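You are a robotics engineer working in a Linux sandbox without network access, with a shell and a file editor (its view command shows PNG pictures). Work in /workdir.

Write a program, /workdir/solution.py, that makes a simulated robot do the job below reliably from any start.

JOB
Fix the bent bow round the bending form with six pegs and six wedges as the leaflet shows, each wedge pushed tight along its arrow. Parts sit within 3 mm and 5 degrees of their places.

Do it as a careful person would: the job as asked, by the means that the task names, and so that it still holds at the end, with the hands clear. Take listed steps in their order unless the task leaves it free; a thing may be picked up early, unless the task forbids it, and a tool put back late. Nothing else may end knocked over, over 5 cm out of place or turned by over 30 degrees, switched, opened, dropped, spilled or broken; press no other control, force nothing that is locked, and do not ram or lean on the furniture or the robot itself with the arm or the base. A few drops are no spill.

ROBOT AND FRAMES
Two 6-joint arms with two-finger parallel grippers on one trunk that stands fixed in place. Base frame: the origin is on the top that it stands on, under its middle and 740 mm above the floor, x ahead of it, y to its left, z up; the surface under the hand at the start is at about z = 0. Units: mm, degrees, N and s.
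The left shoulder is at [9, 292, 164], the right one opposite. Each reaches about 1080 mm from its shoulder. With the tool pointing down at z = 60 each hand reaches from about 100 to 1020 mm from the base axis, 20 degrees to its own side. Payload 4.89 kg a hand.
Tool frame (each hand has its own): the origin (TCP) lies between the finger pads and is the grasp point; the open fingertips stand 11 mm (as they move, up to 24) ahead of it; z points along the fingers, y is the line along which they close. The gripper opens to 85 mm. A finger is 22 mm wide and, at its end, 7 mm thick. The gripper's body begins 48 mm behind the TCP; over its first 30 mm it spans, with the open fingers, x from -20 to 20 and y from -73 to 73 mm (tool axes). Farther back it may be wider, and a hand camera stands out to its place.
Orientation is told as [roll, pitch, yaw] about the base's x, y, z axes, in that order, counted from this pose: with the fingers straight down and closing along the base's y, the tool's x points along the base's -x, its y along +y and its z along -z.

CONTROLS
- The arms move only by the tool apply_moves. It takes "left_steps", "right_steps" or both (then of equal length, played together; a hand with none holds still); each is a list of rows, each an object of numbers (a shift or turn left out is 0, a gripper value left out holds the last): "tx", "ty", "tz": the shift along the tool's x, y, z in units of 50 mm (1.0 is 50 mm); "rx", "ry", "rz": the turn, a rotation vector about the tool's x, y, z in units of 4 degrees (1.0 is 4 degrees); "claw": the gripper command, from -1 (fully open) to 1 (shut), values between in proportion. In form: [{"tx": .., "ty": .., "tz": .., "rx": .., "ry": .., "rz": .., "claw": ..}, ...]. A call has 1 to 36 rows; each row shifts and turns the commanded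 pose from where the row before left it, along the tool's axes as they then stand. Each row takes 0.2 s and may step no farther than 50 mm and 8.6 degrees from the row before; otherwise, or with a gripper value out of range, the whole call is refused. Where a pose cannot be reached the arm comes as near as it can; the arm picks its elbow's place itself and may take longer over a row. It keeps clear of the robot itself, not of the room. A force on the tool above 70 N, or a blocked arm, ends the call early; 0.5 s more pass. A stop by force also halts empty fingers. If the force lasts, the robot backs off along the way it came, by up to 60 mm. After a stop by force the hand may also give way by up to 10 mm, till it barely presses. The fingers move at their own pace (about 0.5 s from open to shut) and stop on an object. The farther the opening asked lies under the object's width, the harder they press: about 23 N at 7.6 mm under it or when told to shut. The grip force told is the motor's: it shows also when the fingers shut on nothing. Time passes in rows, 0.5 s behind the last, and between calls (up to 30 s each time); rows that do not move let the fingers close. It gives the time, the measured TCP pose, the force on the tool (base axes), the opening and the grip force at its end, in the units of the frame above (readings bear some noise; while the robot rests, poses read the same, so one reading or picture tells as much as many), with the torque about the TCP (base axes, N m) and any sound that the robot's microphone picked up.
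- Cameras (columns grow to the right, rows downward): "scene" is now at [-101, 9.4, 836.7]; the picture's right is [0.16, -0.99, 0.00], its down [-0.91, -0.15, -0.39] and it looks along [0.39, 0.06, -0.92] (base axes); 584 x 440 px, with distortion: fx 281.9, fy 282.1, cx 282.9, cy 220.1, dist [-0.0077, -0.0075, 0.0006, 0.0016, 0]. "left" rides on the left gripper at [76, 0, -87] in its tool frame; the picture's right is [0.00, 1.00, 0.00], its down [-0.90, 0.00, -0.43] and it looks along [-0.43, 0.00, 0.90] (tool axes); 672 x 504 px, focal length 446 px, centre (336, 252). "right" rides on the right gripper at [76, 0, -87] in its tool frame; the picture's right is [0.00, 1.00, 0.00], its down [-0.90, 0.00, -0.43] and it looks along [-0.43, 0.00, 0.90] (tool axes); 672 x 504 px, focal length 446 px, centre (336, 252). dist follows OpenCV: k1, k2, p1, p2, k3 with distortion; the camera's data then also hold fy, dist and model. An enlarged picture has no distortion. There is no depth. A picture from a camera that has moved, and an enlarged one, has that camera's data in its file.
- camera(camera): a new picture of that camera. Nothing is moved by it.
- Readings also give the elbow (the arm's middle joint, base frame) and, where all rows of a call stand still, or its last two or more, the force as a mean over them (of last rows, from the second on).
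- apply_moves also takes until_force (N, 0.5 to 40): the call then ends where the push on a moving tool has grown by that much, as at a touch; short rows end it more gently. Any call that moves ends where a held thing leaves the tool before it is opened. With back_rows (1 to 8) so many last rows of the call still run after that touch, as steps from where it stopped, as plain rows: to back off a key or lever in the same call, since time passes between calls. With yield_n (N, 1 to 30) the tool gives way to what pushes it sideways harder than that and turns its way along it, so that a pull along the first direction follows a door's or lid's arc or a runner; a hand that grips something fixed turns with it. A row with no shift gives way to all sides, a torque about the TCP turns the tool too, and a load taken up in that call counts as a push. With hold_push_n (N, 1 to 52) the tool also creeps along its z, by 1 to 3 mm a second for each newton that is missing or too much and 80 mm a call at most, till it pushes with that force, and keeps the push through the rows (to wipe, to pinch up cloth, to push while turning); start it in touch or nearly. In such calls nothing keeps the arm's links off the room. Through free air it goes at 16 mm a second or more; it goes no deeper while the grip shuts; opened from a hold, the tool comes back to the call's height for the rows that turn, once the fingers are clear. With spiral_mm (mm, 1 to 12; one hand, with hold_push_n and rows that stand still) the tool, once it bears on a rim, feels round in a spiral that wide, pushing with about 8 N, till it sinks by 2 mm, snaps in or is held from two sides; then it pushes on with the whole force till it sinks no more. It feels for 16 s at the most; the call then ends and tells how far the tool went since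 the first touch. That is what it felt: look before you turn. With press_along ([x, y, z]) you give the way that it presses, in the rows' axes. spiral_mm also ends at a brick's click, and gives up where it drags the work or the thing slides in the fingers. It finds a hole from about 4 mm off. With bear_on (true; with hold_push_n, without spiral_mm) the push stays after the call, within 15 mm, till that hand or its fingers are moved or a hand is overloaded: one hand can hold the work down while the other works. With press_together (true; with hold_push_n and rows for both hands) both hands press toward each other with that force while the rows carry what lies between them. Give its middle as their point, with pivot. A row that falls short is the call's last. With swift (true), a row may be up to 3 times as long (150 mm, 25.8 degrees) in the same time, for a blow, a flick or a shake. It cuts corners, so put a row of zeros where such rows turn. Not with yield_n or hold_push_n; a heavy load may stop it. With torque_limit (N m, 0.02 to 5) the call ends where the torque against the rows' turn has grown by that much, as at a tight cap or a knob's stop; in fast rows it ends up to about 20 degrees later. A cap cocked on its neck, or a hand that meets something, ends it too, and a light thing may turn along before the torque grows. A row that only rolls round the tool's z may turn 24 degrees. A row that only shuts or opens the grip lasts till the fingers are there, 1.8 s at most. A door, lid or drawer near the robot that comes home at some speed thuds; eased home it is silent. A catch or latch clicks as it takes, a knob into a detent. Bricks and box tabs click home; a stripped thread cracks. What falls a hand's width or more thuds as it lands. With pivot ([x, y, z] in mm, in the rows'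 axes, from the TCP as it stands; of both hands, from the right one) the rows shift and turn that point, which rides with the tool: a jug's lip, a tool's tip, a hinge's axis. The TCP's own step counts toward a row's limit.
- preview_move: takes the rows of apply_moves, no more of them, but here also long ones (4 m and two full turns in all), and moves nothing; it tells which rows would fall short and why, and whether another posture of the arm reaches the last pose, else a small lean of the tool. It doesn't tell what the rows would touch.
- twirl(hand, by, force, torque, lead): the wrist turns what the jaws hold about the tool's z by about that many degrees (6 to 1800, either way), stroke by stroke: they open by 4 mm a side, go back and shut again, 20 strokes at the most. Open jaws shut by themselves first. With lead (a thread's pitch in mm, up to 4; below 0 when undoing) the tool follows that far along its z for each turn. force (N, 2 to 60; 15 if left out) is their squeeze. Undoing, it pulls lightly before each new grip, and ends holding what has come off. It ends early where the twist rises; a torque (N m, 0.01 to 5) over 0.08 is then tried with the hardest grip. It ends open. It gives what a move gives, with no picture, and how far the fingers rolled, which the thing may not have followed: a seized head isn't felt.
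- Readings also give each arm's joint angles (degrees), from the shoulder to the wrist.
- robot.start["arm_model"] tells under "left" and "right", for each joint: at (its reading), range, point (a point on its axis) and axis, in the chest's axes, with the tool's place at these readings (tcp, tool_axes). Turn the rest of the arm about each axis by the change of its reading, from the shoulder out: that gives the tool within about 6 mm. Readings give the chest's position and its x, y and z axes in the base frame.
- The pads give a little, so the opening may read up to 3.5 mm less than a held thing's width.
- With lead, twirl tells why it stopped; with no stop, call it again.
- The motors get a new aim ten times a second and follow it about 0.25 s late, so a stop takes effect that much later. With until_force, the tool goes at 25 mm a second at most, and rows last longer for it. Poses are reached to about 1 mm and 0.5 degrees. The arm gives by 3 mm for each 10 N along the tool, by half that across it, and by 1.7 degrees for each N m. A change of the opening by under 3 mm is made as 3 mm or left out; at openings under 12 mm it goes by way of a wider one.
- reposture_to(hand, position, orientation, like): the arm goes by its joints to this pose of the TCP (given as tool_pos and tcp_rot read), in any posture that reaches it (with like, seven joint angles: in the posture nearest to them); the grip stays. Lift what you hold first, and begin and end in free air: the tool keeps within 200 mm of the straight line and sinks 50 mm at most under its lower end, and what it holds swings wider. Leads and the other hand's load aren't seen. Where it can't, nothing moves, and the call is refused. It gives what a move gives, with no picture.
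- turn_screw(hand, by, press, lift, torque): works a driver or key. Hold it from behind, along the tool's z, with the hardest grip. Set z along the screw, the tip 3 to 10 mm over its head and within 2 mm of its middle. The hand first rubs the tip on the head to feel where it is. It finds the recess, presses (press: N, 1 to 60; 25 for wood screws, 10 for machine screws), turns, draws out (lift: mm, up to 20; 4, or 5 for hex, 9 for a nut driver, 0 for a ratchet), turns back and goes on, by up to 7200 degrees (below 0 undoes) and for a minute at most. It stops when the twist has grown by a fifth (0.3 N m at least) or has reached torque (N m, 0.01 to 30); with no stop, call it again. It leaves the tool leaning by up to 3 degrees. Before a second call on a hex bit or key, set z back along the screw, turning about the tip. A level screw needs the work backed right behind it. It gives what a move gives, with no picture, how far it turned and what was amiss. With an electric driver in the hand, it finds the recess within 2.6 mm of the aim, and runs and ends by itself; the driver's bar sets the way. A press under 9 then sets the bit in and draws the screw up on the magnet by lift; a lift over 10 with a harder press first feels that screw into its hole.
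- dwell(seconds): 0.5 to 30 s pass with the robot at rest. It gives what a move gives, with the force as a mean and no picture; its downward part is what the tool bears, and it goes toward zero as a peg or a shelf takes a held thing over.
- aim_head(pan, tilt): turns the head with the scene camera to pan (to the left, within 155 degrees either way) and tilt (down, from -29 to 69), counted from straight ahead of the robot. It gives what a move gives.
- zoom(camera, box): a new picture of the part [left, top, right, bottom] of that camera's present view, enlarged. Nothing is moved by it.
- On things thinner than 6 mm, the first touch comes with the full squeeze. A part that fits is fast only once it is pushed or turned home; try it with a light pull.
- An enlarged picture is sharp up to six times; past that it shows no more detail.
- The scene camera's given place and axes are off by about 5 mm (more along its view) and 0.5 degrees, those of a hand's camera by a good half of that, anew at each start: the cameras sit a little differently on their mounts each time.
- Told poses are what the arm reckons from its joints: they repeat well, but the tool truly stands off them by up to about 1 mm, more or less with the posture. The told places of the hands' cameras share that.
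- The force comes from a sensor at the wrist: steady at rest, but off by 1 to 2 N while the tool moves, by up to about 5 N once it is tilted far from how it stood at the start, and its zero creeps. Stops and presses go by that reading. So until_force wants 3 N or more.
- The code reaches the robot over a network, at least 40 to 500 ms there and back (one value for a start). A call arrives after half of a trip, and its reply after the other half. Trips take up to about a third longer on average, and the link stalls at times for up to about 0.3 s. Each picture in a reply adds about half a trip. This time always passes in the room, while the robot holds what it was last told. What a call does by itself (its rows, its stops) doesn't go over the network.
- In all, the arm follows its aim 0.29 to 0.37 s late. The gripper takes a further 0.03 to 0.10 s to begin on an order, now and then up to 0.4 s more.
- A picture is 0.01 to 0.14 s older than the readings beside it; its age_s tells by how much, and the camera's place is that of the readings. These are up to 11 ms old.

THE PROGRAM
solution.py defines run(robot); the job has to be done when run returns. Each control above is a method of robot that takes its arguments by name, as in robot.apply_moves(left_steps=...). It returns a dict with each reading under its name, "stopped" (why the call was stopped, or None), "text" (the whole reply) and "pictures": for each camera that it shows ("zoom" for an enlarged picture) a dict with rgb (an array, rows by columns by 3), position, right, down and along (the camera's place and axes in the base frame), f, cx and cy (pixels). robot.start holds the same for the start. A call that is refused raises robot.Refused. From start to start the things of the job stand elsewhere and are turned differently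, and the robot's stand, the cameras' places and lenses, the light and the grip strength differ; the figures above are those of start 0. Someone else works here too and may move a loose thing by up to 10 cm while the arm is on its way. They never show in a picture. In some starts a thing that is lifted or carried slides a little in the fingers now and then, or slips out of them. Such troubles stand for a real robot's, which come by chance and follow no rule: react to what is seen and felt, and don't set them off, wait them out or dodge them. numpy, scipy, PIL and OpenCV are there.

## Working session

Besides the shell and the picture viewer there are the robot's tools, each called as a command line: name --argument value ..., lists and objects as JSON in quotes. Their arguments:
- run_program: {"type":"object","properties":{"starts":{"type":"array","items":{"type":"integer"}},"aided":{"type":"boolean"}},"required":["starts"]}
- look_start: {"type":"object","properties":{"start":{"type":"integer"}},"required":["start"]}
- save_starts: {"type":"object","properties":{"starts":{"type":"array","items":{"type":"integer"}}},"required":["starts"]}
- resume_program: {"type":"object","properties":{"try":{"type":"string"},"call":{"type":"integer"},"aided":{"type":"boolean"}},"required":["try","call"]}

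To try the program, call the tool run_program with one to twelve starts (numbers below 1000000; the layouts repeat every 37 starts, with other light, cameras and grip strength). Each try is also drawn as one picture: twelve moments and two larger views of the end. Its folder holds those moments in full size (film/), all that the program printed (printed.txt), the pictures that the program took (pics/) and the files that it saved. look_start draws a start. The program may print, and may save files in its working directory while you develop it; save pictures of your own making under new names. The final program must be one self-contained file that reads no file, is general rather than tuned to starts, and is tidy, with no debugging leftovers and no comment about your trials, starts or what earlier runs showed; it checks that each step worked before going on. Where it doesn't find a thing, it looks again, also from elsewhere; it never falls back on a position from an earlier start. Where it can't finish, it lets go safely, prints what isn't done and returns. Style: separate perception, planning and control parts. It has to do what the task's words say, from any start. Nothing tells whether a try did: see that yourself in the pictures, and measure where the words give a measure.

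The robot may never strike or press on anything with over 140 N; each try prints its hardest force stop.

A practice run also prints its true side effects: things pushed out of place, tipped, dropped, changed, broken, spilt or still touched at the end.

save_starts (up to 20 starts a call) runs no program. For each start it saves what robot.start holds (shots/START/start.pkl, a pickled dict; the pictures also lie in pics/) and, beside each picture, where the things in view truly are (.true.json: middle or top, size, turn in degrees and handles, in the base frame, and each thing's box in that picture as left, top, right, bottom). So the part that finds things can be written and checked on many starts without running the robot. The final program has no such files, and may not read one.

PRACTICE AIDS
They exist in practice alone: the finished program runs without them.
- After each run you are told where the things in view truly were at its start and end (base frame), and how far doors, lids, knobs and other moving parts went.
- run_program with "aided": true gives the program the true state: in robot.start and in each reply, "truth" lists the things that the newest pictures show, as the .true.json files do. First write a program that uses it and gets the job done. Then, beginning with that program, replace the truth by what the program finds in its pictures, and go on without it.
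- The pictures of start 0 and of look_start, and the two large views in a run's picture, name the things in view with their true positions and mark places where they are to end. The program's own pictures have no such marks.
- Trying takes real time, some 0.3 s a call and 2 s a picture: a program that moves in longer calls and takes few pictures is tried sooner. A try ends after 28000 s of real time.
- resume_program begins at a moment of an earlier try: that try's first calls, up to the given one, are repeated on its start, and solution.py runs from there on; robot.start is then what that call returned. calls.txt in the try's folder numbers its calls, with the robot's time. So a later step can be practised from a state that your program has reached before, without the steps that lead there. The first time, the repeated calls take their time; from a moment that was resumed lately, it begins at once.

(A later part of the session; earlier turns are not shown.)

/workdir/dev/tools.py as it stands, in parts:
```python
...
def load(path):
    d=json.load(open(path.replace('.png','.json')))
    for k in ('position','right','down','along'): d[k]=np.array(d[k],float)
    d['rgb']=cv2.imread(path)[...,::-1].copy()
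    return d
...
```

View /workdir/dev/a.png

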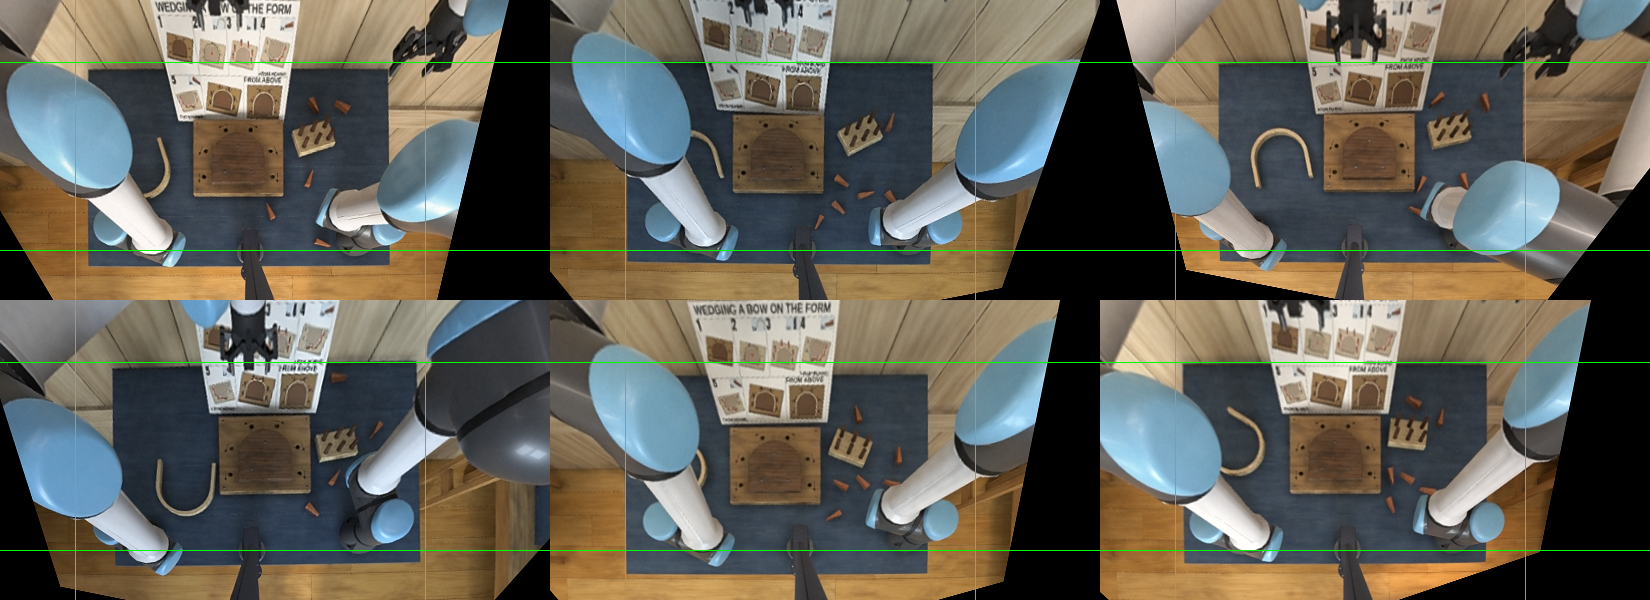

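```bash
cd /workdir && ls -la && cat build.sh && cat src/00_head.py src/10_geometry.py
```

```text
total 68
drwxr-xr-x  9 agent agent  4096 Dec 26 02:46 .
drwxr-xr-x 22 root  root   4096 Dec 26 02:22 ..
drwxr-xr-x  2 agent agent  4096 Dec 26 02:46 __pycache__
-rwxr-xr-x  1 agent agent   124 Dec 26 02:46 build.sh
drwxr-xr-x  2 agent agent  4096 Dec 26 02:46 dev
drwxr-xr-x  2 agent agent  4096 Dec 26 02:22 pics
drwxr-xr-x  7 agent agent  4096 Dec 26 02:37 runs
drwxr-xr-x 39 agent agent  4096 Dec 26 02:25 shots
-rw-r--r--  1 agent agent 23119 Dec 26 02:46 solution.py
drwxr-xr-x  2 agent agent  4096 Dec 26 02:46 src
drwxr-xr-x  3 agent agent  4096 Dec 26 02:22 start0
#!/bin/bash
# build.sh [tail]  -> solution.py
cd /workdir; cat src/*.py $@ > solution.py; python3 -m py_compile solution.py
"""Wedge a bent bow round a bending form.

The leaflet's steps are: lay the bow round the form, set the six pegs, drive
the three wedges on the left and then the three on the right.

The file has five parts: geometry, perception, planning, control and the job.
Lengths are in mm, angles in degrees, forces in N; a pose is a 4 x 4 matrix.
"""

import itertools
from collections import namedtuple

import cv2
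import numpy as np
from scipy import ndimage
from scipy.optimize import least_squares
from scipy.spatial.transform import Rotation


class Trouble(Exception):
    """A step did not work out; it may be tried again."""


# =============================================================================
# Geometry: poses and the shapes of the parts
# =============================================================================

def shift(x=0.0, y=0.0, z=0.0):
    pose = np.eye(4)
    pose[:3, 3] = x, y, z
    return pose


def turn(x=0.0, y=0.0, z=0.0):
    """The pose for a rotation vector."""
    pose = np.eye(4)
    pose[:3, :3] = Rotation.from_rotvec([x, y, z], degrees=True).as_matrix()
    return pose


def step_pose(six):
    return shift(*six[:3]) @ turn(*six[3:])


def level(x, y, z, yaw):
    return shift(x, y, z) @ turn(z=yaw)


def inverse(pose):
    return np.linalg.inv(pose)


def carry(pose, points):
    return np.asarray(points, float) @ pose[:3, :3].T + pose[:3, 3]


def place_of(pose):
    return pose[:3, 3]


def yaw_of(pose):
    return np.degrees(np.arctan2(pose[1, 0], pose[0, 0]))


def tilt_of(pose):
    """The angle between a pose's z axis and the vertical, up or down."""
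    return np.degrees(np.arccos(min(1.0, abs(pose[2, 2]))))


def rotation_of(pose):
    return Rotation.from_matrix(pose[:3, :3]).as_rotvec(degrees=True)


def apart(a, b):
    """The distance between two poses as seen from above."""
    return np.linalg.norm(a[:2, 3] - b[:2, 3])


def difference(a, b):
    """The distance and the angle between two poses."""
    between = inverse(a) @ b
    return np.linalg.norm(place_of(between)), np.linalg.norm(rotation_of(between))


def wrap(angle):
    return (angle + 180.0) % 360.0 - 180.0


def unit(vectors):
    return vectors / np.maximum(np.linalg.norm(vectors, axis=-1, keepdims=True), 1e-9)


def circle(angles):
    angles = np.radians(angles)
    return np.stack([np.cos(angles), np.sin(angles), np.zeros_like(angles)], -1)


def lattice(xs, ys, zs):
    return np.array(list(itertools.product(xs, ys, zs)), float)


class Shape:
    """An upright prism with chamfered rims, as points along its edges.

    Each point has the direction of its edge and the normals of the two faces
    that meet there. The origin lies at half height.
    """

    def __init__(self, outline, height, chamfer, spacing):
        outline = np.array(outline, float)[:, :2]
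        self.height = height
        self.low = np.r_[outline.min(0), -height / 2]
        self.high = np.r_[outline.max(0), height / 2]
        sides = unit(np.roll(outline, -1, 0) - outline)
        outward = np.c_[sides[:, 1], -sides[:, 0], np.zeros(len(sides))]
        before = np.roll(outward, 1, 0)
        mitre = (outward + before) / (1 + (outward * before).sum(1, keepdims=True))
        up = np.tile([0.0, 0.0, 1.0], (len(outline), 1))
        corners = np.c_[outline, np.zeros(len(outline))]
        wall = up * (height / 2 - chamfer)
        edges = [(corners - wall, corners + wall, before, outward)]
        for sense in (1, -1):
            bevel = unit(outward + sense * up)
            rim = corners - chamfer * mitre + sense * up * height / 2
            for ring, face in ((rim, sense * up), (corners + sense * wall, outward)):
                edges.append((ring, np.roll(ring, -1, 0), face, bevel))
        samples = []
        for start, end, one, other in zip(*(np.vstack(part) for part in zip(*edges))):
            count = max(1, round(np.linalg.norm(end - start) / spacing))
            for share in (np.arange(count) + 0.5) / count:
                samples.append((start + share * (end - start), unit(end - start), one, other))
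        self.points, self.tangents, self.faces, self.other_faces = map(np.array, zip(*samples))
        self.sharp = (self.faces * self.other_faces).sum(1) < 0.8

    def edges(self, pose, eye, creases=False):
        """Points on the outline as seen from eye, and the way out across it."""
        points = carry(pose, self.points)
        axes = pose[:3, :3].T
        sight = unit(points - eye)
        one, other = self.faces @ axes, self.other_faces @ axes
        sees_one, sees_other = (one * sight).sum(1) < 0, (other * sight).sum(1) < 0
        across = np.cross(self.tangents @ axes, sight)
        chosen = sees_one != sees_other
        if creases:
            chosen = sees_one & sees_other & self.sharp
        chosen &= np.linalg.norm(across, axis=1) > 0.25
        across = unit(across) * np.sign((across * (one + other)).sum(1, keepdims=True))
        return points[chosen], across[chosen]

    def lowest(self, pose):
        return carry(pose, self.points)[:, 2].min()


def oblong(length, width):
    return np.array([(-1, -1), (1, -1), (1, 1), (-1, 1)]) * (length / 2, width / 2)


def bow_outline(inner, outer, leg):
    arc = circle(np.linspace(-90, 90, 25))[:, :2]
    return np.vstack([[(-leg, -outer)], arc * outer, [(-leg, outer), (-leg, inner)],
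                      arc[::-1] * inner, [(-leg, -inner)]])


# The bow and the board have their origin at the centre of the arc and x toward
# the crown; the wedge has x toward its thin end.
BOW_INNER, BOW_OUTER, BOW_LEG = 100.2, 114.2, 95.0
BOW_MIDDLE = (BOW_INNER + BOW_OUTER) / 2
WEDGE_LENGTH, WEDGE_THICK, WEDGE_THIN = 60.0, 18.0, 4.0
WEDGE_TAPER = np.degrees(np.arctan((WEDGE_THICK - WEDGE_THIN) / 2 / WEDGE_LENGTH))
PEG_RADIUS = 8.0

BOW = Shape(bow_outline(BOW_INNER, BOW_OUTER, BOW_LEG), 20.0, 0.6, 7.0)
WEDGE = Shape([(-30, -9), (30, -2), (30, 2), (-30, 9)], 22.0, 0.5, 2.5)
PEG = Shape(circle(np.arange(0, 360, 15)) * PEG_RADIUS, 68.0, 1.5, 3.0)
BLOCK = Shape(oblong(145, 95), 26.0, 1.5, 6.0)
LEAFLET = Shape(oblong(297, 420), 3.0, 0.5, 12.0)

LEAFLET_LEAN = shift(z=132.5) @ turn(y=-63.0)
PEG_FOOT = 6.0  # height of a peg's foot, in the block and in the board
BLOCK_SLOTS = lattice((-50, 0, 50), (-25, 25), [0])

BOARD_TOP, FORM_TOP = 30.0, 54.0
BOARD_LOW, BOARD_HIGH = np.array([-124.0, -172.0, 0.0]), np.array([162.0, 172.0, BOARD_TOP])
FORM_RADIUS, FORM_BACK = 100.0, -90.0
HOLE_RADIUS, SCREW_RADIUS, HOLE_OFFSET = 7.9, 4.4, 18.7
SCREWS = np.vstack([lattice((-110.2, 148.2), (-157.8, 157.8), [BOARD_TOP + 0.6]),
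                    lattice([-50], (-50, 50), [FORM_TOP + 0.6]), [(50, 0, FORM_TOP + 0.6)]])


class Station:
    """One hole of the board with its arrow.

    The frame lies on the board at the bow's outer face with x along the arrow;
    the hole is on the side that `side` (1 left, -1 right) gives for -y.
    """

    def __init__(self, name, side, angle, down_leg=0.0):
        self.name, self.side, self.on_leg = name, side, down_leg > 0
        self.frame = (turn(z=side * angle) @ shift(BOW_OUTER, side * down_leg, BOARD_TOP)
                      @ turn(z=side * 90))
        self.hole = carry(self.frame, (0, -side * HOLE_OFFSET, 0))
        self.peg = shift(*self.hole[:2], PEG_FOOT + PEG.height / 2)
        self.seat = self.wedge_at(WEDGE_LENGTH / 2 - 1.0, 0.0, 0.0)

    def wedge_at(self, advance, gap, swing):
        """A wedge's pose, its tip `advance` past the peg and `gap` off the bow,
        its thick end swung out by `swing`."""
        return (self.frame @ shift(advance, -self.side * gap, WEDGE.height / 2)
                @ turn(z=self.side * (swing + WEDGE_TAPER))
                @ shift(-WEDGE_LENGTH / 2, -self.side * WEDGE_THIN / 2))


# On each side the crown comes first, to seat the bow, and the leg before the
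# shoulder, whose wedge would lie in its way.
STATIONS = [Station(f"{word} {name}", side, *where)
            for word, side in (("left", 1), ("right", -1))
            for name, where in (("crown", (21.4,)), ("leg", (90.0, 58.4)), ("shoulder", (71.4,)))]
HOLES = np.array([station.hole for station in STATIONS]) - (0, 0, 1.0)
BOW_SEAT = shift(z=BOARD_TOP + BOW.height / 2)

# The gripper, in its tool frame.
FINGERS_DOWN = turn(y=180)
FINGERTIP, FINGER_HALF_WIDTH, FULL_OPENING = 24.0, 11.0, 85.0
CAMERA_PLACE, CAMERA_LEAN = np.array([76.0, 0.0, -87.0]), 25.4


def fingertip_reach(opening):
    """How far the fingertips stand ahead of the TCP."""
    return np.interp(opening, (0, 20, 40, 60, 85), (FINGERTIP, 24, 22.5, 19, 11))


def gripper_boxes(opening):
    """The gripper as boxes (low corner, high corner)."""
    tip, half = fingertip_reach(opening), opening / 2
    one_side = [((-11, half, tip - 6), (11, half + 7, tip)),
                ((-11, half, tip - 24), (11, half + 15, tip - 6)),
                ((-11, half, tip - 40), (11, half + 20, tip - 24)),
                ((-16, half, tip - 65), (16, min(half + 42, 73), tip - 40)),
                ((-20, 0, -85), (20, 73, max(-48, tip - 65)))]
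    mirrored = [((a[0], -b[1], a[2]), (b[0], -a[1], b[2])) for a, b in one_side]
    return np.array(one_side + mirrored, float)
```

```bash
cd /workdir && cat src/20_perception.py && ls dev runs shots | head -120 && cat dev/base.py dev/tools.py dev/mont.py
```

```text
# =============================================================================
# Perception: pictures in, poses out
# =============================================================================

Fit = namedtuple("Fit", "pose support seen")
Fit.__doc__ = "A pose, the share of its outline that edges bear out, the share in view."


class View:
    """A picture with its camera's pose. Colours are counted from the table's."""

    def __init__(self, picture, mount, tool=None, opening=FULL_OPENING):
        self.told = np.eye(4)
        self.told[:3] = np.column_stack(
            [picture[key] for key in ("right", "down", "along", "position")])
        self.pose = self.told @ mount
        self.focal, self.centre = picture["f"], np.array([picture["cx"], picture["cy"]])
        self.tool, self.opening = tool, opening
        rgb = np.asarray(picture["rgb"], np.float32)
        self.size = np.array(rgb.shape[1::-1])
        self.tone = np.sqrt(rgb + 4)
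        logs = np.log(cv2.GaussianBlur(rgb, (0, 0), 0.8) + 6)
        self.colour = np.dstack([logs[..., 0] - logs[..., 1], logs[..., 1] - logs[..., 2],
                                 logs[..., 1]])

    @property
    def eye(self):
        return place_of(self.pose)

    def balance(self, table_colour):
        self.red, self.yellow, self.light = (
            np.ascontiguousarray(self.colour[..., i] - np.float32(table_colour[i]))
            for i in range(3))
        self.warm = self.red + self.yellow
        return self

    def pixels(self, points, pose=None):
        local = carry(inverse(self.pose if pose is None else pose), points)
        return self.centre + self.focal * local[..., :2] / np.maximum(local[..., 2:], 1.0)

    def on_plane(self, pixels, z):
        offsets = (np.asarray(pixels, float) - self.centre) / self.focal
        rays = offsets @ self.pose[:3, :2].T + self.pose[:3, 2]
        return self.eye + rays * (z - self.eye[2]) / np.minimum(rays[..., 2:], -1e-3)

    def pixel_size(self, point):
        return np.linalg.norm(point - self.eye) / self.focal

    def sample(self, image, points):
        """The image's values at a grid (rows x columns x 3) of points."""
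        pixels = self.pixels(points).astype(np.float32)
        return cv2.remap(image, pixels[..., 0], pixels[..., 1], cv2.INTER_LINEAR,
                         borderMode=cv2.BORDER_REPLICATE)

    def shows(self, points):
        """Which points lie in the picture and not behind the camera's own gripper."""
        pixels = self.pixels(points)
        shown = ((pixels > 3) & (pixels < self.size - 4)).all(-1)
        if self.tool is not None:
            to_tool = inverse(self.tool)
            eye = carry(to_tool, self.eye)
            rays = carry(to_tool, points) - eye + 1e-9
            for low, high in gripper_boxes(self.opening):
                a, b = (low - 1 - eye) / rays, (high + 1 - eye) / rays
                enters, leaves = np.minimum(a, b).max(-1), np.maximum(a, b).min(-1)
                shown &= ~((enters < leaves) & (enters < 1) & (leaves > 0))
        return shown

    def shows_bare_table(self, points):
        points = np.atleast_2d(points)
        bare = ((np.abs(self.sample(self.warm, points[None])) < 0.17)
                & (np.abs(self.sample(self.light, points[None])) < 0.55))[0]
        return bool((bare & self.shows(points)).all())


def table_colour(views):
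    """The colour of the blue table top: the mean of the bluest dull pixels."""
    spots = lattice(np.arange(0, 700, 12), np.arange(-600, 600, 12), [0])
    colours = np.vstack([view.sample(view.colour, spots[None])[0][view.shows(spots)]
                         for view in views])
    warmth = colours[:, 0] + colours[:, 1]
    dull = colours[:, 2] < np.log(130)
    bluest = np.percentile(warmth[dull], 8)
    return np.median(colours[dull & (warmth < bluest + 0.12)], axis=0)


def ramp(values, low, high):
    return np.clip((values - low) / (high - low), 0, 1).astype(np.float32)


def likeness(view, shape):
    """How much each pixel looks like the material of a shape, from 0 to 1."""
    if shape is WEDGE:
        return ramp(view.red, 0.44, 0.58) * ramp(view.yellow - view.red, 0.18, 0.05)
    if shape is PEG:
        return ramp(view.red, 0.2, 0.35) * ramp(view.light, 0.35, 0.0)
    if shape is LEAFLET:
        return ramp(view.light, 0.45, 0.8) * ramp(view.warm, 0.62, 0.48)
    return ramp(view.warm, 0.35, 0.6) * ramp(view.red, 0.44, 0.36) * ramp(view.light, -0.1, 0.4)


# ---- fitting a shape to a picture

def sweep(view, shape, rest, centre, reach, step, yaws):
    """The pose round `centre` at which a shape best covers its own colour.

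    `rest` is the shape's pose at the origin. Returns the pose and its score.
    """
    grain = max(step / 2, view.pixel_size(np.r_[centre[:2], 0]))
    image = ndimage.gaussian_filter(likeness(view, shape),
                                    0.6 * grain / view.pixel_size(np.r_[centre[:2], 0]))
    offsets = np.arange(-reach, reach + step / 2, step)
    shifts = lattice(offsets, offsets, [0])
    best = (None, -1.0)
    for yaw in yaws:
        pose = level(centre[0], centre[1], 0, yaw) @ rest
        points, across = shape.edges(pose, view.eye)
        every = slice(None, None, max(1, len(points) // 70))
        points, across = points[every], across[every]
        inside = view.sample(image, shifts[:, None] + points - across * (1.5 + grain))
        outside = view.sample(image, shifts[:, None] + points + across * (1.5 + grain))
        scores = (inside - outside).mean(1)
        if scores.max() > best[1]:
            best = (shift(*shifts[scores.argmax()]) @ pose, scores.max())
    return best


def edge_profiles(view, points, across, reach):
    """Offsets across an outline, and the strength of the picture's edges there."""
    step = view.pixel_size(points.mean(0)) / 2
    offsets = np.arange(-np.ceil(reach / step) - 4, np.ceil(reach / step) + 5) * step
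    tone = view.sample(view.tone, points[:, None] + across[:, None] * offsets[:, None])
    slope = np.linalg.norm(ndimage.gaussian_filter1d(tone, 1.8, axis=1, order=1), axis=2) * 2
    peaks = slope >= ndimage.maximum_filter1d(slope, 3, axis=1)
    return offsets, peaks * slope ** 2 / (slope ** 2 + 0.35 ** 2), step * 2


def fit_shape(view, shape, pose, slack, reach=3.0, pivot=None, hidden=None):
    """Draw a shape's edges onto those in the picture.

    `slack` is how far the pose may be off, as shifts and turns in the frame
    `pivot` (level axes at the shape's origin if left out). `hidden` tells for
    points whether something stands in front of them.
    """
    pivot = shift(*place_of(pose)) if pivot is None else pivot
    slack = np.maximum(np.array(slack, float), 1e-4)
    start, change = inverse(pivot) @ pose, np.zeros(6)

    def in_view(points):
        return view.shows(points) & (True if hidden is None else ~hidden(points))

    for width in (reach, reach / 2, 0.0):
        outline, creases = shape.edges(pose, view.eye), shape.edges(pose, view.eye, True)
        points, across = np.vstack([outline[0], creases[0]]), np.vstack([outline[1], creases[1]])
        trust = np.r_[np.ones(len(outline[0])), np.full(len(creases[0]), 0.2)]
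        shown = in_view(points)
        if shown.sum() < 12:
            return Fit(pose, 0.0, 0.0)
        points, across, trust = points[shown], across[shown], trust[shown]
        finest = max(0.4, 0.9 * view.pixel_size(points.mean(0)))
        width = max(width, finest)
        offsets, strength, _ = edge_profiles(view, points, across, 2.5 * width)
        local, direction = carry(inverse(pivot), points), across @ pivot[:3, :3]
        slopes = np.c_[direction, np.radians(np.cross(local, direction))]
        move = np.zeros(6)
        for blur in np.geomspace(width, max(width / 2, finest), 6):
            pull = strength * np.exp(-0.5 * ((offsets - (slopes @ move)[:, None]) / blur) ** 2)
            total = pull.sum(1) + 1e-9
            weight = trust * total / (total + 0.25) / (4 * blur ** 2)
            normal = slopes.T @ (slopes * weight[:, None]) + np.diag(slack ** -2)
            move = np.linalg.solve(
                normal, slopes.T @ (weight * (pull @ offsets) / total) - change / slack ** 2)
        change = change + move
        pose = pivot @ step_pose(change) @ start
    points, across = shape.edges(pose, view.eye)
    shown = in_view(points)
    if shown.sum() < 12:
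        return Fit(pose, 0.0, 0.0)
    offsets, strength, pixel = edge_profiles(view, points[shown], across[shown], 2.0)
    near = np.abs(offsets) <= max(0.7, 1.3 * pixel)
    return Fit(pose, strength[:, near].max(1).mean(), shown.mean())


def colour_share(view, shape, pose, hidden=None):
    """How well the inside of a shape's outline shows its material."""
    points, across = shape.edges(pose, view.eye)
    inside = points - across * 2.5
    shown = view.shows(inside) & (True if hidden is None else ~hidden(inside))
    if not shown.any():
        return 0.0
    return float(view.sample(likeness(view, shape), inside[shown][None]).mean())


# ---- the board, and the cameras' mounts

def find_board(view, centre, reach, yaws):
    """The board's pose from the pattern of its six dark holes, or None."""
    step, rim = 1.5, 160
    offsets = np.arange(-reach - rim, reach + rim, step)
    grid = lattice(offsets, offsets, [BOARD_TOP]).reshape(len(offsets), -1, 3) + (*centre[:2], 0)
    light = view.sample(np.ascontiguousarray(view.colour[..., 2]), grid)
    dark = ndimage.gaussian_filter(light, 11 / step) - ndimage.gaussian_filter(light, 4 / step)
    dark = np.where(view.shows(grid), np.clip(dark, -0.2, 0.3), 0)
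    edge = round(rim / step)
    span = len(offsets) - 2 * edge
    best, best_score = None, 0.0
    for yaw in yaws:
        corners = np.round(carry(turn(z=yaw), HOLES)[:, :2] / step).astype(int) + edge
        score = sum(dark[i:i + span, j:j + span] for i, j in corners)
        i, j = np.unravel_index(score.argmax(), score.shape)
        if score[i, j] > best_score:
            best, best_score = level(*grid[i + edge, j + edge, :2], 0, yaw), score[i, j]
    return best if best_score > 0.75 else None


def find_disc(view, image, centre, radius, reach):
    """The pixel at the middle of a level disc that is darker than its surround."""
    step, rim = 0.5, radius + 4
    offsets = np.arange(-reach - rim, reach + rim + 0.1, step)
    grid = lattice(offsets, offsets, [0]).reshape(len(offsets), -1, 3) + centre
    half = int(rim / step)
    distance = np.hypot(*np.mgrid[-half:half + 1, -half:half + 1]) * step
    pattern = (distance > radius).astype(np.float32)
    match = cv2.matchTemplate(view.sample(image, grid), pattern, cv2.TM_CCOEFF_NORMED)
    i, j = np.unravel_index(match.argmax(), match.shape)
    centre, spokes = grid[i + half, j + half], circle(np.arange(0, 360, 10))
    if match.max() < 0.6 or not view.shows(centre + spokes * (radius + 3)).all():
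        return None
    radii = radius + np.arange(-2.5, 2.5, 0.1)
    terms = np.c_[spokes[:, :2], np.ones(len(spokes))]
    for _ in range(2):
        profiles = view.sample(image, centre + spokes[:, None] * radii[:, None])
        found = radii[ndimage.gaussian_filter1d(profiles, 3, axis=1, order=1).argmax(1)]
        ring = least_squares(lambda x: terms @ x - found, [0, 0, radius],
                             loss="soft_l1", f_scale=0.2)
        centre = centre + (*ring.x[:2], 0)
    return view.pixels(centre) if np.median(np.abs(ring.fun)) < 0.3 else None


def board_marks(view, board, reach):
    """The holes and screws that a view shows: their board points and pixels."""
    brightness = np.ascontiguousarray(view.tone.sum(2))
    warmth = view.colour[..., 0] + view.colour[..., 1]
    marks = [(point, find_disc(view, image, carry(board, point), radius, reach))
             for points, image, radius in ((HOLES, brightness, HOLE_RADIUS),
                                           (SCREWS, warmth, SCREW_RADIUS))
             for point in points]
    marks = [mark for mark in marks if mark[1] is not None]
    return (np.array([mark[0] for mark in marks]).reshape(-1, 3),
            np.array([mark[1] for mark in marks]).reshape(-1, 2))


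def calibrate(views, board):
    """A hand camera's true mount and the board's pose, from views all round it."""
    yaws = yaw_of(board) + np.arange(-3, 3.1, 1.0)
    guesses = [find_board(view, place_of(board), 35, yaws) for view in views]
    guesses = [board if guess is None else guess for guess in guesses]
    unknown = np.r_[np.zeros(6), board[:2, 3], yaw_of(board)]

    def unpack(x):
        return step_pose(x[:6]), level(x[6], x[7], 0, x[8])

    for reach in (7, 3):
        marks = [board_marks(*pair, reach) for pair in zip(views, guesses)]
        if sum(len(points) >= 4 for points, _ in marks) < 3:
            raise Trouble("too few of the board's holes and screws were seen")

        def misses(x):
            mount, pose = unpack(x)
            errors = [(view.pixels(carry(pose, points), view.told @ mount) - pixels).ravel()
                      for view, (points, pixels) in zip(views, marks)]
            return np.concatenate(errors + [x[:3] / 10, x[3:6]])

        solution = least_squares(misses, unknown, loss="soft_l1", f_scale=0.7)
        unknown = solution.x
        mount, board = unpack(unknown)
        guesses = [board] * len(views)
        for view in views:
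            view.pose = view.told @ mount
    if np.median(np.abs(solution.fun)) > 1.0:
        raise Trouble("the views of the board do not agree")
    return mount, board


def refine_board(view, board):
    """The board's pose as this one view has it."""
    points, pixels = board_marks(view, board, 3)
    if len(points) < 4:
        return board

    def misses(x):
        return (view.pixels(carry(board @ level(x[0], x[1], 0, x[2]), points)) - pixels).ravel()

    x = least_squares(misses, np.zeros(3), loss="soft_l1", f_scale=0.5).x
    return board @ level(x[0], x[1], 0, x[2])


dev:
a.png
b.png
ba.pkl
ba0.py
ba1.py
base.py
colours.py
grip.py
meas.py
mont.py
scenes0.png
scenes1.png
scenes2.png
survey.py
t_cal.py
tools.py

runs:
002_start1
004_start0
005_start0
006_start0
007_start0

shots:
0
1
10
11
12
13
14
15
16
17
18
19
2
20
21
22
23
24
25
26
27
28
29
3
30
31
32
33
34
35
36
4
5
6
7
8
9
import numpy as np, cv2, pickle, json
from scipy.spatial.transform import Rotation as Rot
R0=np.diag([-1.,1,-1])
def rpy2R(a): return Rot.from_euler('xyz',a,degrees=True).as_matrix()@R0
def R2rpy(R): return Rot.from_matrix(R@R0).as_euler('xyz',degrees=True)
class Arm:
    def __init__(s,robot,side):
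        s.r=robot; s.side=side; s.last=robot.start
    def pose(s):
        return np.array(s.last[s.side+'_tool_pos']), rpy2R(s.last[s.side+'_tcp_rot'])
    def rows(s,p,R,step=45,ang=8,claw=None,start=None):
        p0,Rs=start or s.pose()
        rv=Rot.from_matrix(Rs.T@R).as_rotvec()
        n=max(1,int(np.ceil(np.linalg.norm(np.array(p)-p0)/step)),int(np.ceil(np.degrees(np.linalg.norm(rv))/ang)))
        out=[];Rc=Rs
        for i in range(n):
            d=Rc.T@((np.array(p)-p0)/n)/50; w=np.degrees(rv)/n/4
            row=dict(tx=d[0],ty=d[1],tz=d[2],rx=w[0],ry=w[1],rz=w[2])
            if claw is not None: row['claw']=claw
            out.append({k:float(v) for k,v in row.items()})
            Rc=Rc@Rot.from_rotvec(rv/n).as_matrix()
        return out
    def go(s,p,rpy,step=45,claw=None,**kw):
        rows=s.rows(p,rpy2R(rpy),step=step,claw=claw)
        for i in range(0,len(rows),36):
            s.last=s.r.apply_moves(**{s.side+'_steps':rows[i:i+36]},**kw)
        L=s.last
        print(s.side,'want',np.round(p,1),rpy,'got',L[s.side+'_tool_pos'],L[s.side+'_tcp_rot'],'F',L[s.side+'_ft_force'],'w',L[s.side+'_gripper_width'],'stop',L['stopped'],'t',L['t'],list(L.get('pictures',{}).keys()))
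        return L
import numpy as np, cv2, json
def load(path):
    d=json.load(open(path.replace('.png','.json')))
    for k in ('position','right','down','along'): d[k]=np.array(d[k],float)
    d['rgb']=cv2.imread(path)[...,::-1].copy()
    return d
def proj(p,P):
    d=np.asarray(P,float)-p['position']; z=d@p['along']
    return np.stack([p['cx']+p['f']*(d@p['right'])/z,p['cy']+p.get('fy',p['f'])*(d@p['down'])/z],-1)
def ray(p,uv):
    uv=np.asarray(uv,float)
    return p['along']+((uv[...,:1]-p['cx'])/p['f'])*p['right']+((uv[...,1:]-p['cy'])/p.get('fy',p['f']))*p['down']
def onplane(p,uv,z):
    r=ray(p,uv); return p['position']+r*((z-p['position'][2])/r[...,2:])
def ortho(p,z,x0,x1,y0,y1,res):
    xs=np.arange(x1,x0,-res); ys=np.arange(y1,y0,-res)
    X,Y=np.meshgrid(xs,ys,indexing='ij')
    uv=proj(p,np.stack([X,Y,np.full_like(X,z)],-1)).astype(np.float32)
    return cv2.remap(p['rgb'],uv[...,0],uv[...,1],cv2.INTER_CUBIC)
def tri(ps,uvs):
    A=np.zeros((3,3));b=np.zeros(3)
    for p,uv in zip(ps,uvs):
        r=ray(p,uv); r/=np.linalg.norm(r); M=np.eye(3)-np.outer(r,r); A+=M; b+=M@p['position']
    return np.linalg.solve(A,b)
from scipy.spatial.transform import Rotation as Rot
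def corrected(p,m):
    A=np.stack([p['right'],p['down'],p['along']],1)
    A2=A@Rot.from_rotvec(np.radians(m[3:6])).as_matrix()
    q=dict(p); q.update(position=p['position']+A@m[:3],right=A2[:,0],down=A2[:,1],along=A2[:,2]); return q
def orthof(p,c,yaw,z,x0,x1,y0,y1,res,grid=10):
    xs=np.arange(x1,x0,-res); ys=np.arange(y1,y0,-res)
    X,Y=np.meshgrid(xs,ys,indexing='ij'); a=np.radians(yaw)
    uv=proj(p,np.stack([c[0]+X*np.cos(a)-Y*np.sin(a),c[1]+X*np.sin(a)+Y*np.cos(a),np.full_like(X,z)],-1)).astype(np.float32)
    im=cv2.remap(p['rgb'],uv[...,0],uv[...,1],cv2.INTER_CUBIC)
    if grid:
        for x in np.arange(np.ceil(x0/grid)*grid,x1,grid):
            for y in np.arange(np.ceil(y0/grid)*grid,y1,grid):
                cv2.circle(im,(int(round((y1-y)/res)),int(round((x1-x)/res))),1,(255,255,0) if x==0 or y==0 else (0,255,0),-1)
    return im
import cv2,numpy as np,sys
# usage: mont.py out cols rot scale files...
out,cols,rot,sc=sys.argv[1],int(sys.argv[2]),int(sys.argv[3]),float(sys.argv[4])
ims=[cv2.imread(f) for f in sys.argv[5:]]
ims=[cv2.rotate(i,cv2.ROTATE_180) if rot else i for i in ims]
H=max(i.shape[0] for i in ims);W=max(i.shape[1] for i in ims)
o=[]
for i,f in zip(ims,sys.argv[5:]):
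    c=np.zeros((H,W,3),np.uint8); c[:i.shape[0],:i.shape[1]]=i
    c=cv2.resize(c,None,fx=sc,fy=sc,interpolation=cv2.INTER_AREA)
    cv2.putText(c,f.split('/')[-1],(3,14),0,0.45,(0,255,255),1); o.append(c)
while len(o)%cols: o.append(np.zeros_like(o[0]))
cv2.imwrite(out,np.vstack([np.hstack(o[r:r+cols]) for r in range(0,len(o),cols)]))
```

View /workdir/start0/pics/000_scene.png

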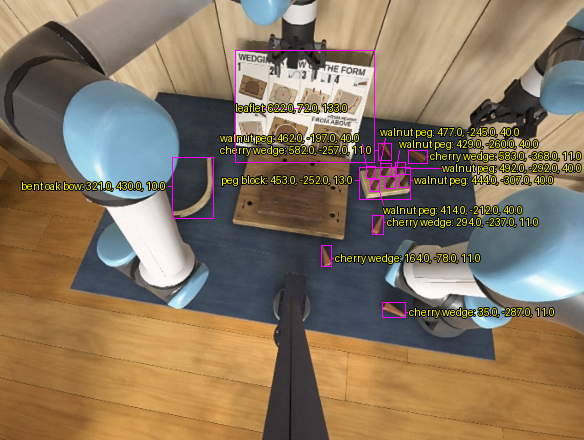

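```bash
cd /workdir && ls start0/pics shots/0 shots/0/pics 2>/dev/null; ls runs/007_start0 runs/005_start0/pics | head -80; cat runs/007_start0/calls.txt | head; python3 - <<'E'
import json,glob
f=glob.glob('shots/0/**/*scene*.true.json',recursive=True)
print(f)
print(json.dumps(json.load(open(f[0])))[:3500])
E
```

```text
shots/0:
pics
start.pkl

shots/0/pics:
000_left.json
000_left.png
000_left.true.json
000_right.json
000_right.png
000_right.true.json
000_scene.json
000_scene.png
000_scene.true.json

start0/pics:
000_left.json
000_left.png
000_right.json
000_right.png
000_scene.json
000_scene.png
runs/005_start0/pics:
000_left.json
000_left.png
000_right.json
000_right.png
000_scene.json
000_scene.png
002_left.json
002_left.png
003_zoom.json
003_zoom.png
004_zoom.json
004_zoom.png
005_zoom.json
005_zoom.png
006_zoom.json
006_zoom.png
007_zoom.json
007_zoom.png
011_left.json
011_left.png
013_left.json
013_left.png
015_left.json
015_left.png
018_left.json
018_left.png
020_left.json
020_left.png
022_right.json
022_right.png
023_zoom.json
023_zoom.png
026_right.json
026_right.png
027_zoom.json
027_zoom.png
030_right.json
030_right.png
031_zoom.json
031_zoom.png
033_right.json
033_right.png
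034_zoom.json
034_zoom.png
037_right.json
037_right.png
039_right.json
039_right.png
041_right.json
041_right.png
042_scene.json
042_scene.png

runs/007_start0:
calls.txt
film
film.png
log.txt
pics
printed.txt
solution.py
1 1.7 s apply_moves
2 3.5 s apply_moves
3 5.0 s apply_moves
4 5.0 s camera
5 5.1 s preview_move
6 5.1 s preview_move
7 5.2 s preview_move
8 5.2 s preview_move
9 5.3 s preview_move
10 5.3 s preview_move
['shots/0/pics/000_scene.true.json']
{"time_s": 0.0, "things": [{"name": "bent oak bow", "centre": [321.0, 430.0, 10.0], "size": [228.0, 209.0, 20.0], "yaw": 107.0, "tilt": 0, "foot_top_z": [0.0, 20.0], "box": [172, 157, 213, 218]}, {"name": "walnut peg", "centre": [414.0, -212.0, 40.0], "size": [16.0, 16.0, 68.0], "yaw": -72.0, "tilt": 0, "foot_top_z": [6.0, 74.0], "box": [370, 179, 379, 191]}, {"name": "cherry wedge", "centre": [35.0, -287.0, 11.0], "size": [60.0, 18.0, 22.0], "yaw": -110.0, "tilt": 0, "foot_top_z": [0.0, 22.0], "box": [382, 302, 405, 317]}, {"name": "walnut peg", "centre": [429.0, -260.0, 40.0], "size": [16.0, 16.0, 68.0], "yaw": -72.0, "tilt": 0, "foot_top_z": [6.0, 74.0], "box": [385, 176, 395, 188]}, {"name": "cherry wedge", "centre": [294.0, -237.0, 11.0], "size": [60.0, 18.0, 22.0], "yaw": -19.0, "tilt": 0, "foot_top_z": [0.0, 22.0], "box": [372, 215, 383, 234]}, {"name": "walnut peg", "centre": [444.0, -307.0, 40.0], "size": [16.0, 16.0, 68.0], "yaw": -72.0, "tilt": 0, "foot_top_z": [6.0, 74.0], "box": [399, 174, 410, 187]}, {"name": "cherry wedge", "centre": [582.0, -257.0, 11.0], "size": [60.0, 18.0, 22.0], "yaw": -153.0, "tilt": 0, "foot_top_z": [0.0, 22.0], "box": [378, 143, 391, 160]}, {"name": "walnut peg", "centre": [462.0, -197.0, 40.0], "size": [16.0, 16.0, 68.0], "yaw": -72.0, "tilt": 0, "foot_top_z": [6.0, 74.0], "box":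 [366, 166, 375, 178]}, {"name": "cherry wedge", "centre": [583.0, -368.0, 11.0], "size": [60.0, 18.0, 22.0], "yaw": 63.0, "tilt": 0, "foot_top_z": [0.0, 22.0], "box": [408, 150, 427, 163]}, {"name": "walnut peg", "centre": [477.0, -245.0, 40.0], "size": [16.0, 16.0, 68.0], "yaw": -72.0, "tilt": 0, "foot_top_z": [6.0, 74.0], "box": [380, 163, 391, 176]}, {"name": "cherry wedge", "centre": [164.0, -78.0, 11.0], "size": [60.0, 18.0, 22.0], "yaw": 24.0, "tilt": 0, "foot_top_z": [0.0, 22.0], "box": [321, 245, 331, 266]}, {"name": "walnut peg", "centre": [492.0, -292.0, 40.0], "size": [16.0, 16.0, 68.0], "yaw": -72.0, "tilt": 0, "foot_top_z": [6.0, 74.0], "box": [395, 162, 405, 174]}, {"name": "leaflet", "centre": [622.0, 72.0, 133.0], "size": [420.0, 193.0, 265.0], "yaw": -91.0, "tilt": 0, "foot_top_z": [0.0, 265.0], "box": [235, 50, 374, 162]}, {"name": "peg block", "centre": [453.0, -252.0, 13.0], "size": [145.0, 95.0, 26.0], "yaw": -72.0, "tilt": 0, "foot_top_z": [0.0, 26.0], "box": [359, 167, 410, 199]}]}
```

```bash
cd /workdir && ls runs/004_start0/pics runs/006_start0/pics | head -70; python3 dev/mont.py dev/a.png 3 0 0.9 runs/005_start0/pics/00[3-7]_zoom.png runs/005_start0/pics/002_left.png
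```

```text
runs/004_start0/pics:
000_left.json
000_left.png
000_right.json
000_right.png
000_scene.json
000_scene.png
002_scene.json
002_scene.png
003_zoom.json
003_zoom.png
004_zoom.json
004_zoom.png
005_zoom.json
005_zoom.png
006_zoom.json
006_zoom.png
007_zoom.json
007_zoom.png
008_zoom.json
008_zoom.png
010_left.json
010_left.png
011_zoom.json
011_zoom.png
012_zoom.json
012_zoom.png
013_zoom.json
013_zoom.png
014_zoom.json
014_zoom.png
015_zoom.json
015_zoom.png
016_zoom.json
016_zoom.png
019_left.json
019_left.png
021_left.json
021_left.png

runs/006_start0/pics:
000_left.json
000_left.png
000_right.json
000_right.png
000_scene.json
000_scene.png
003_left.json
003_left.png
006_left.json
006_left.png
008_left.json
008_left.png
010_left.json
010_left.png
013_left.json
013_left.png
015_left.json
015_left.png
018_left.json
018_left.png
020_left.json
020_left.png
022_left.json
022_left.png
025_left.json
025_left.png
027_left.json
027_left.png
062_right.json
```

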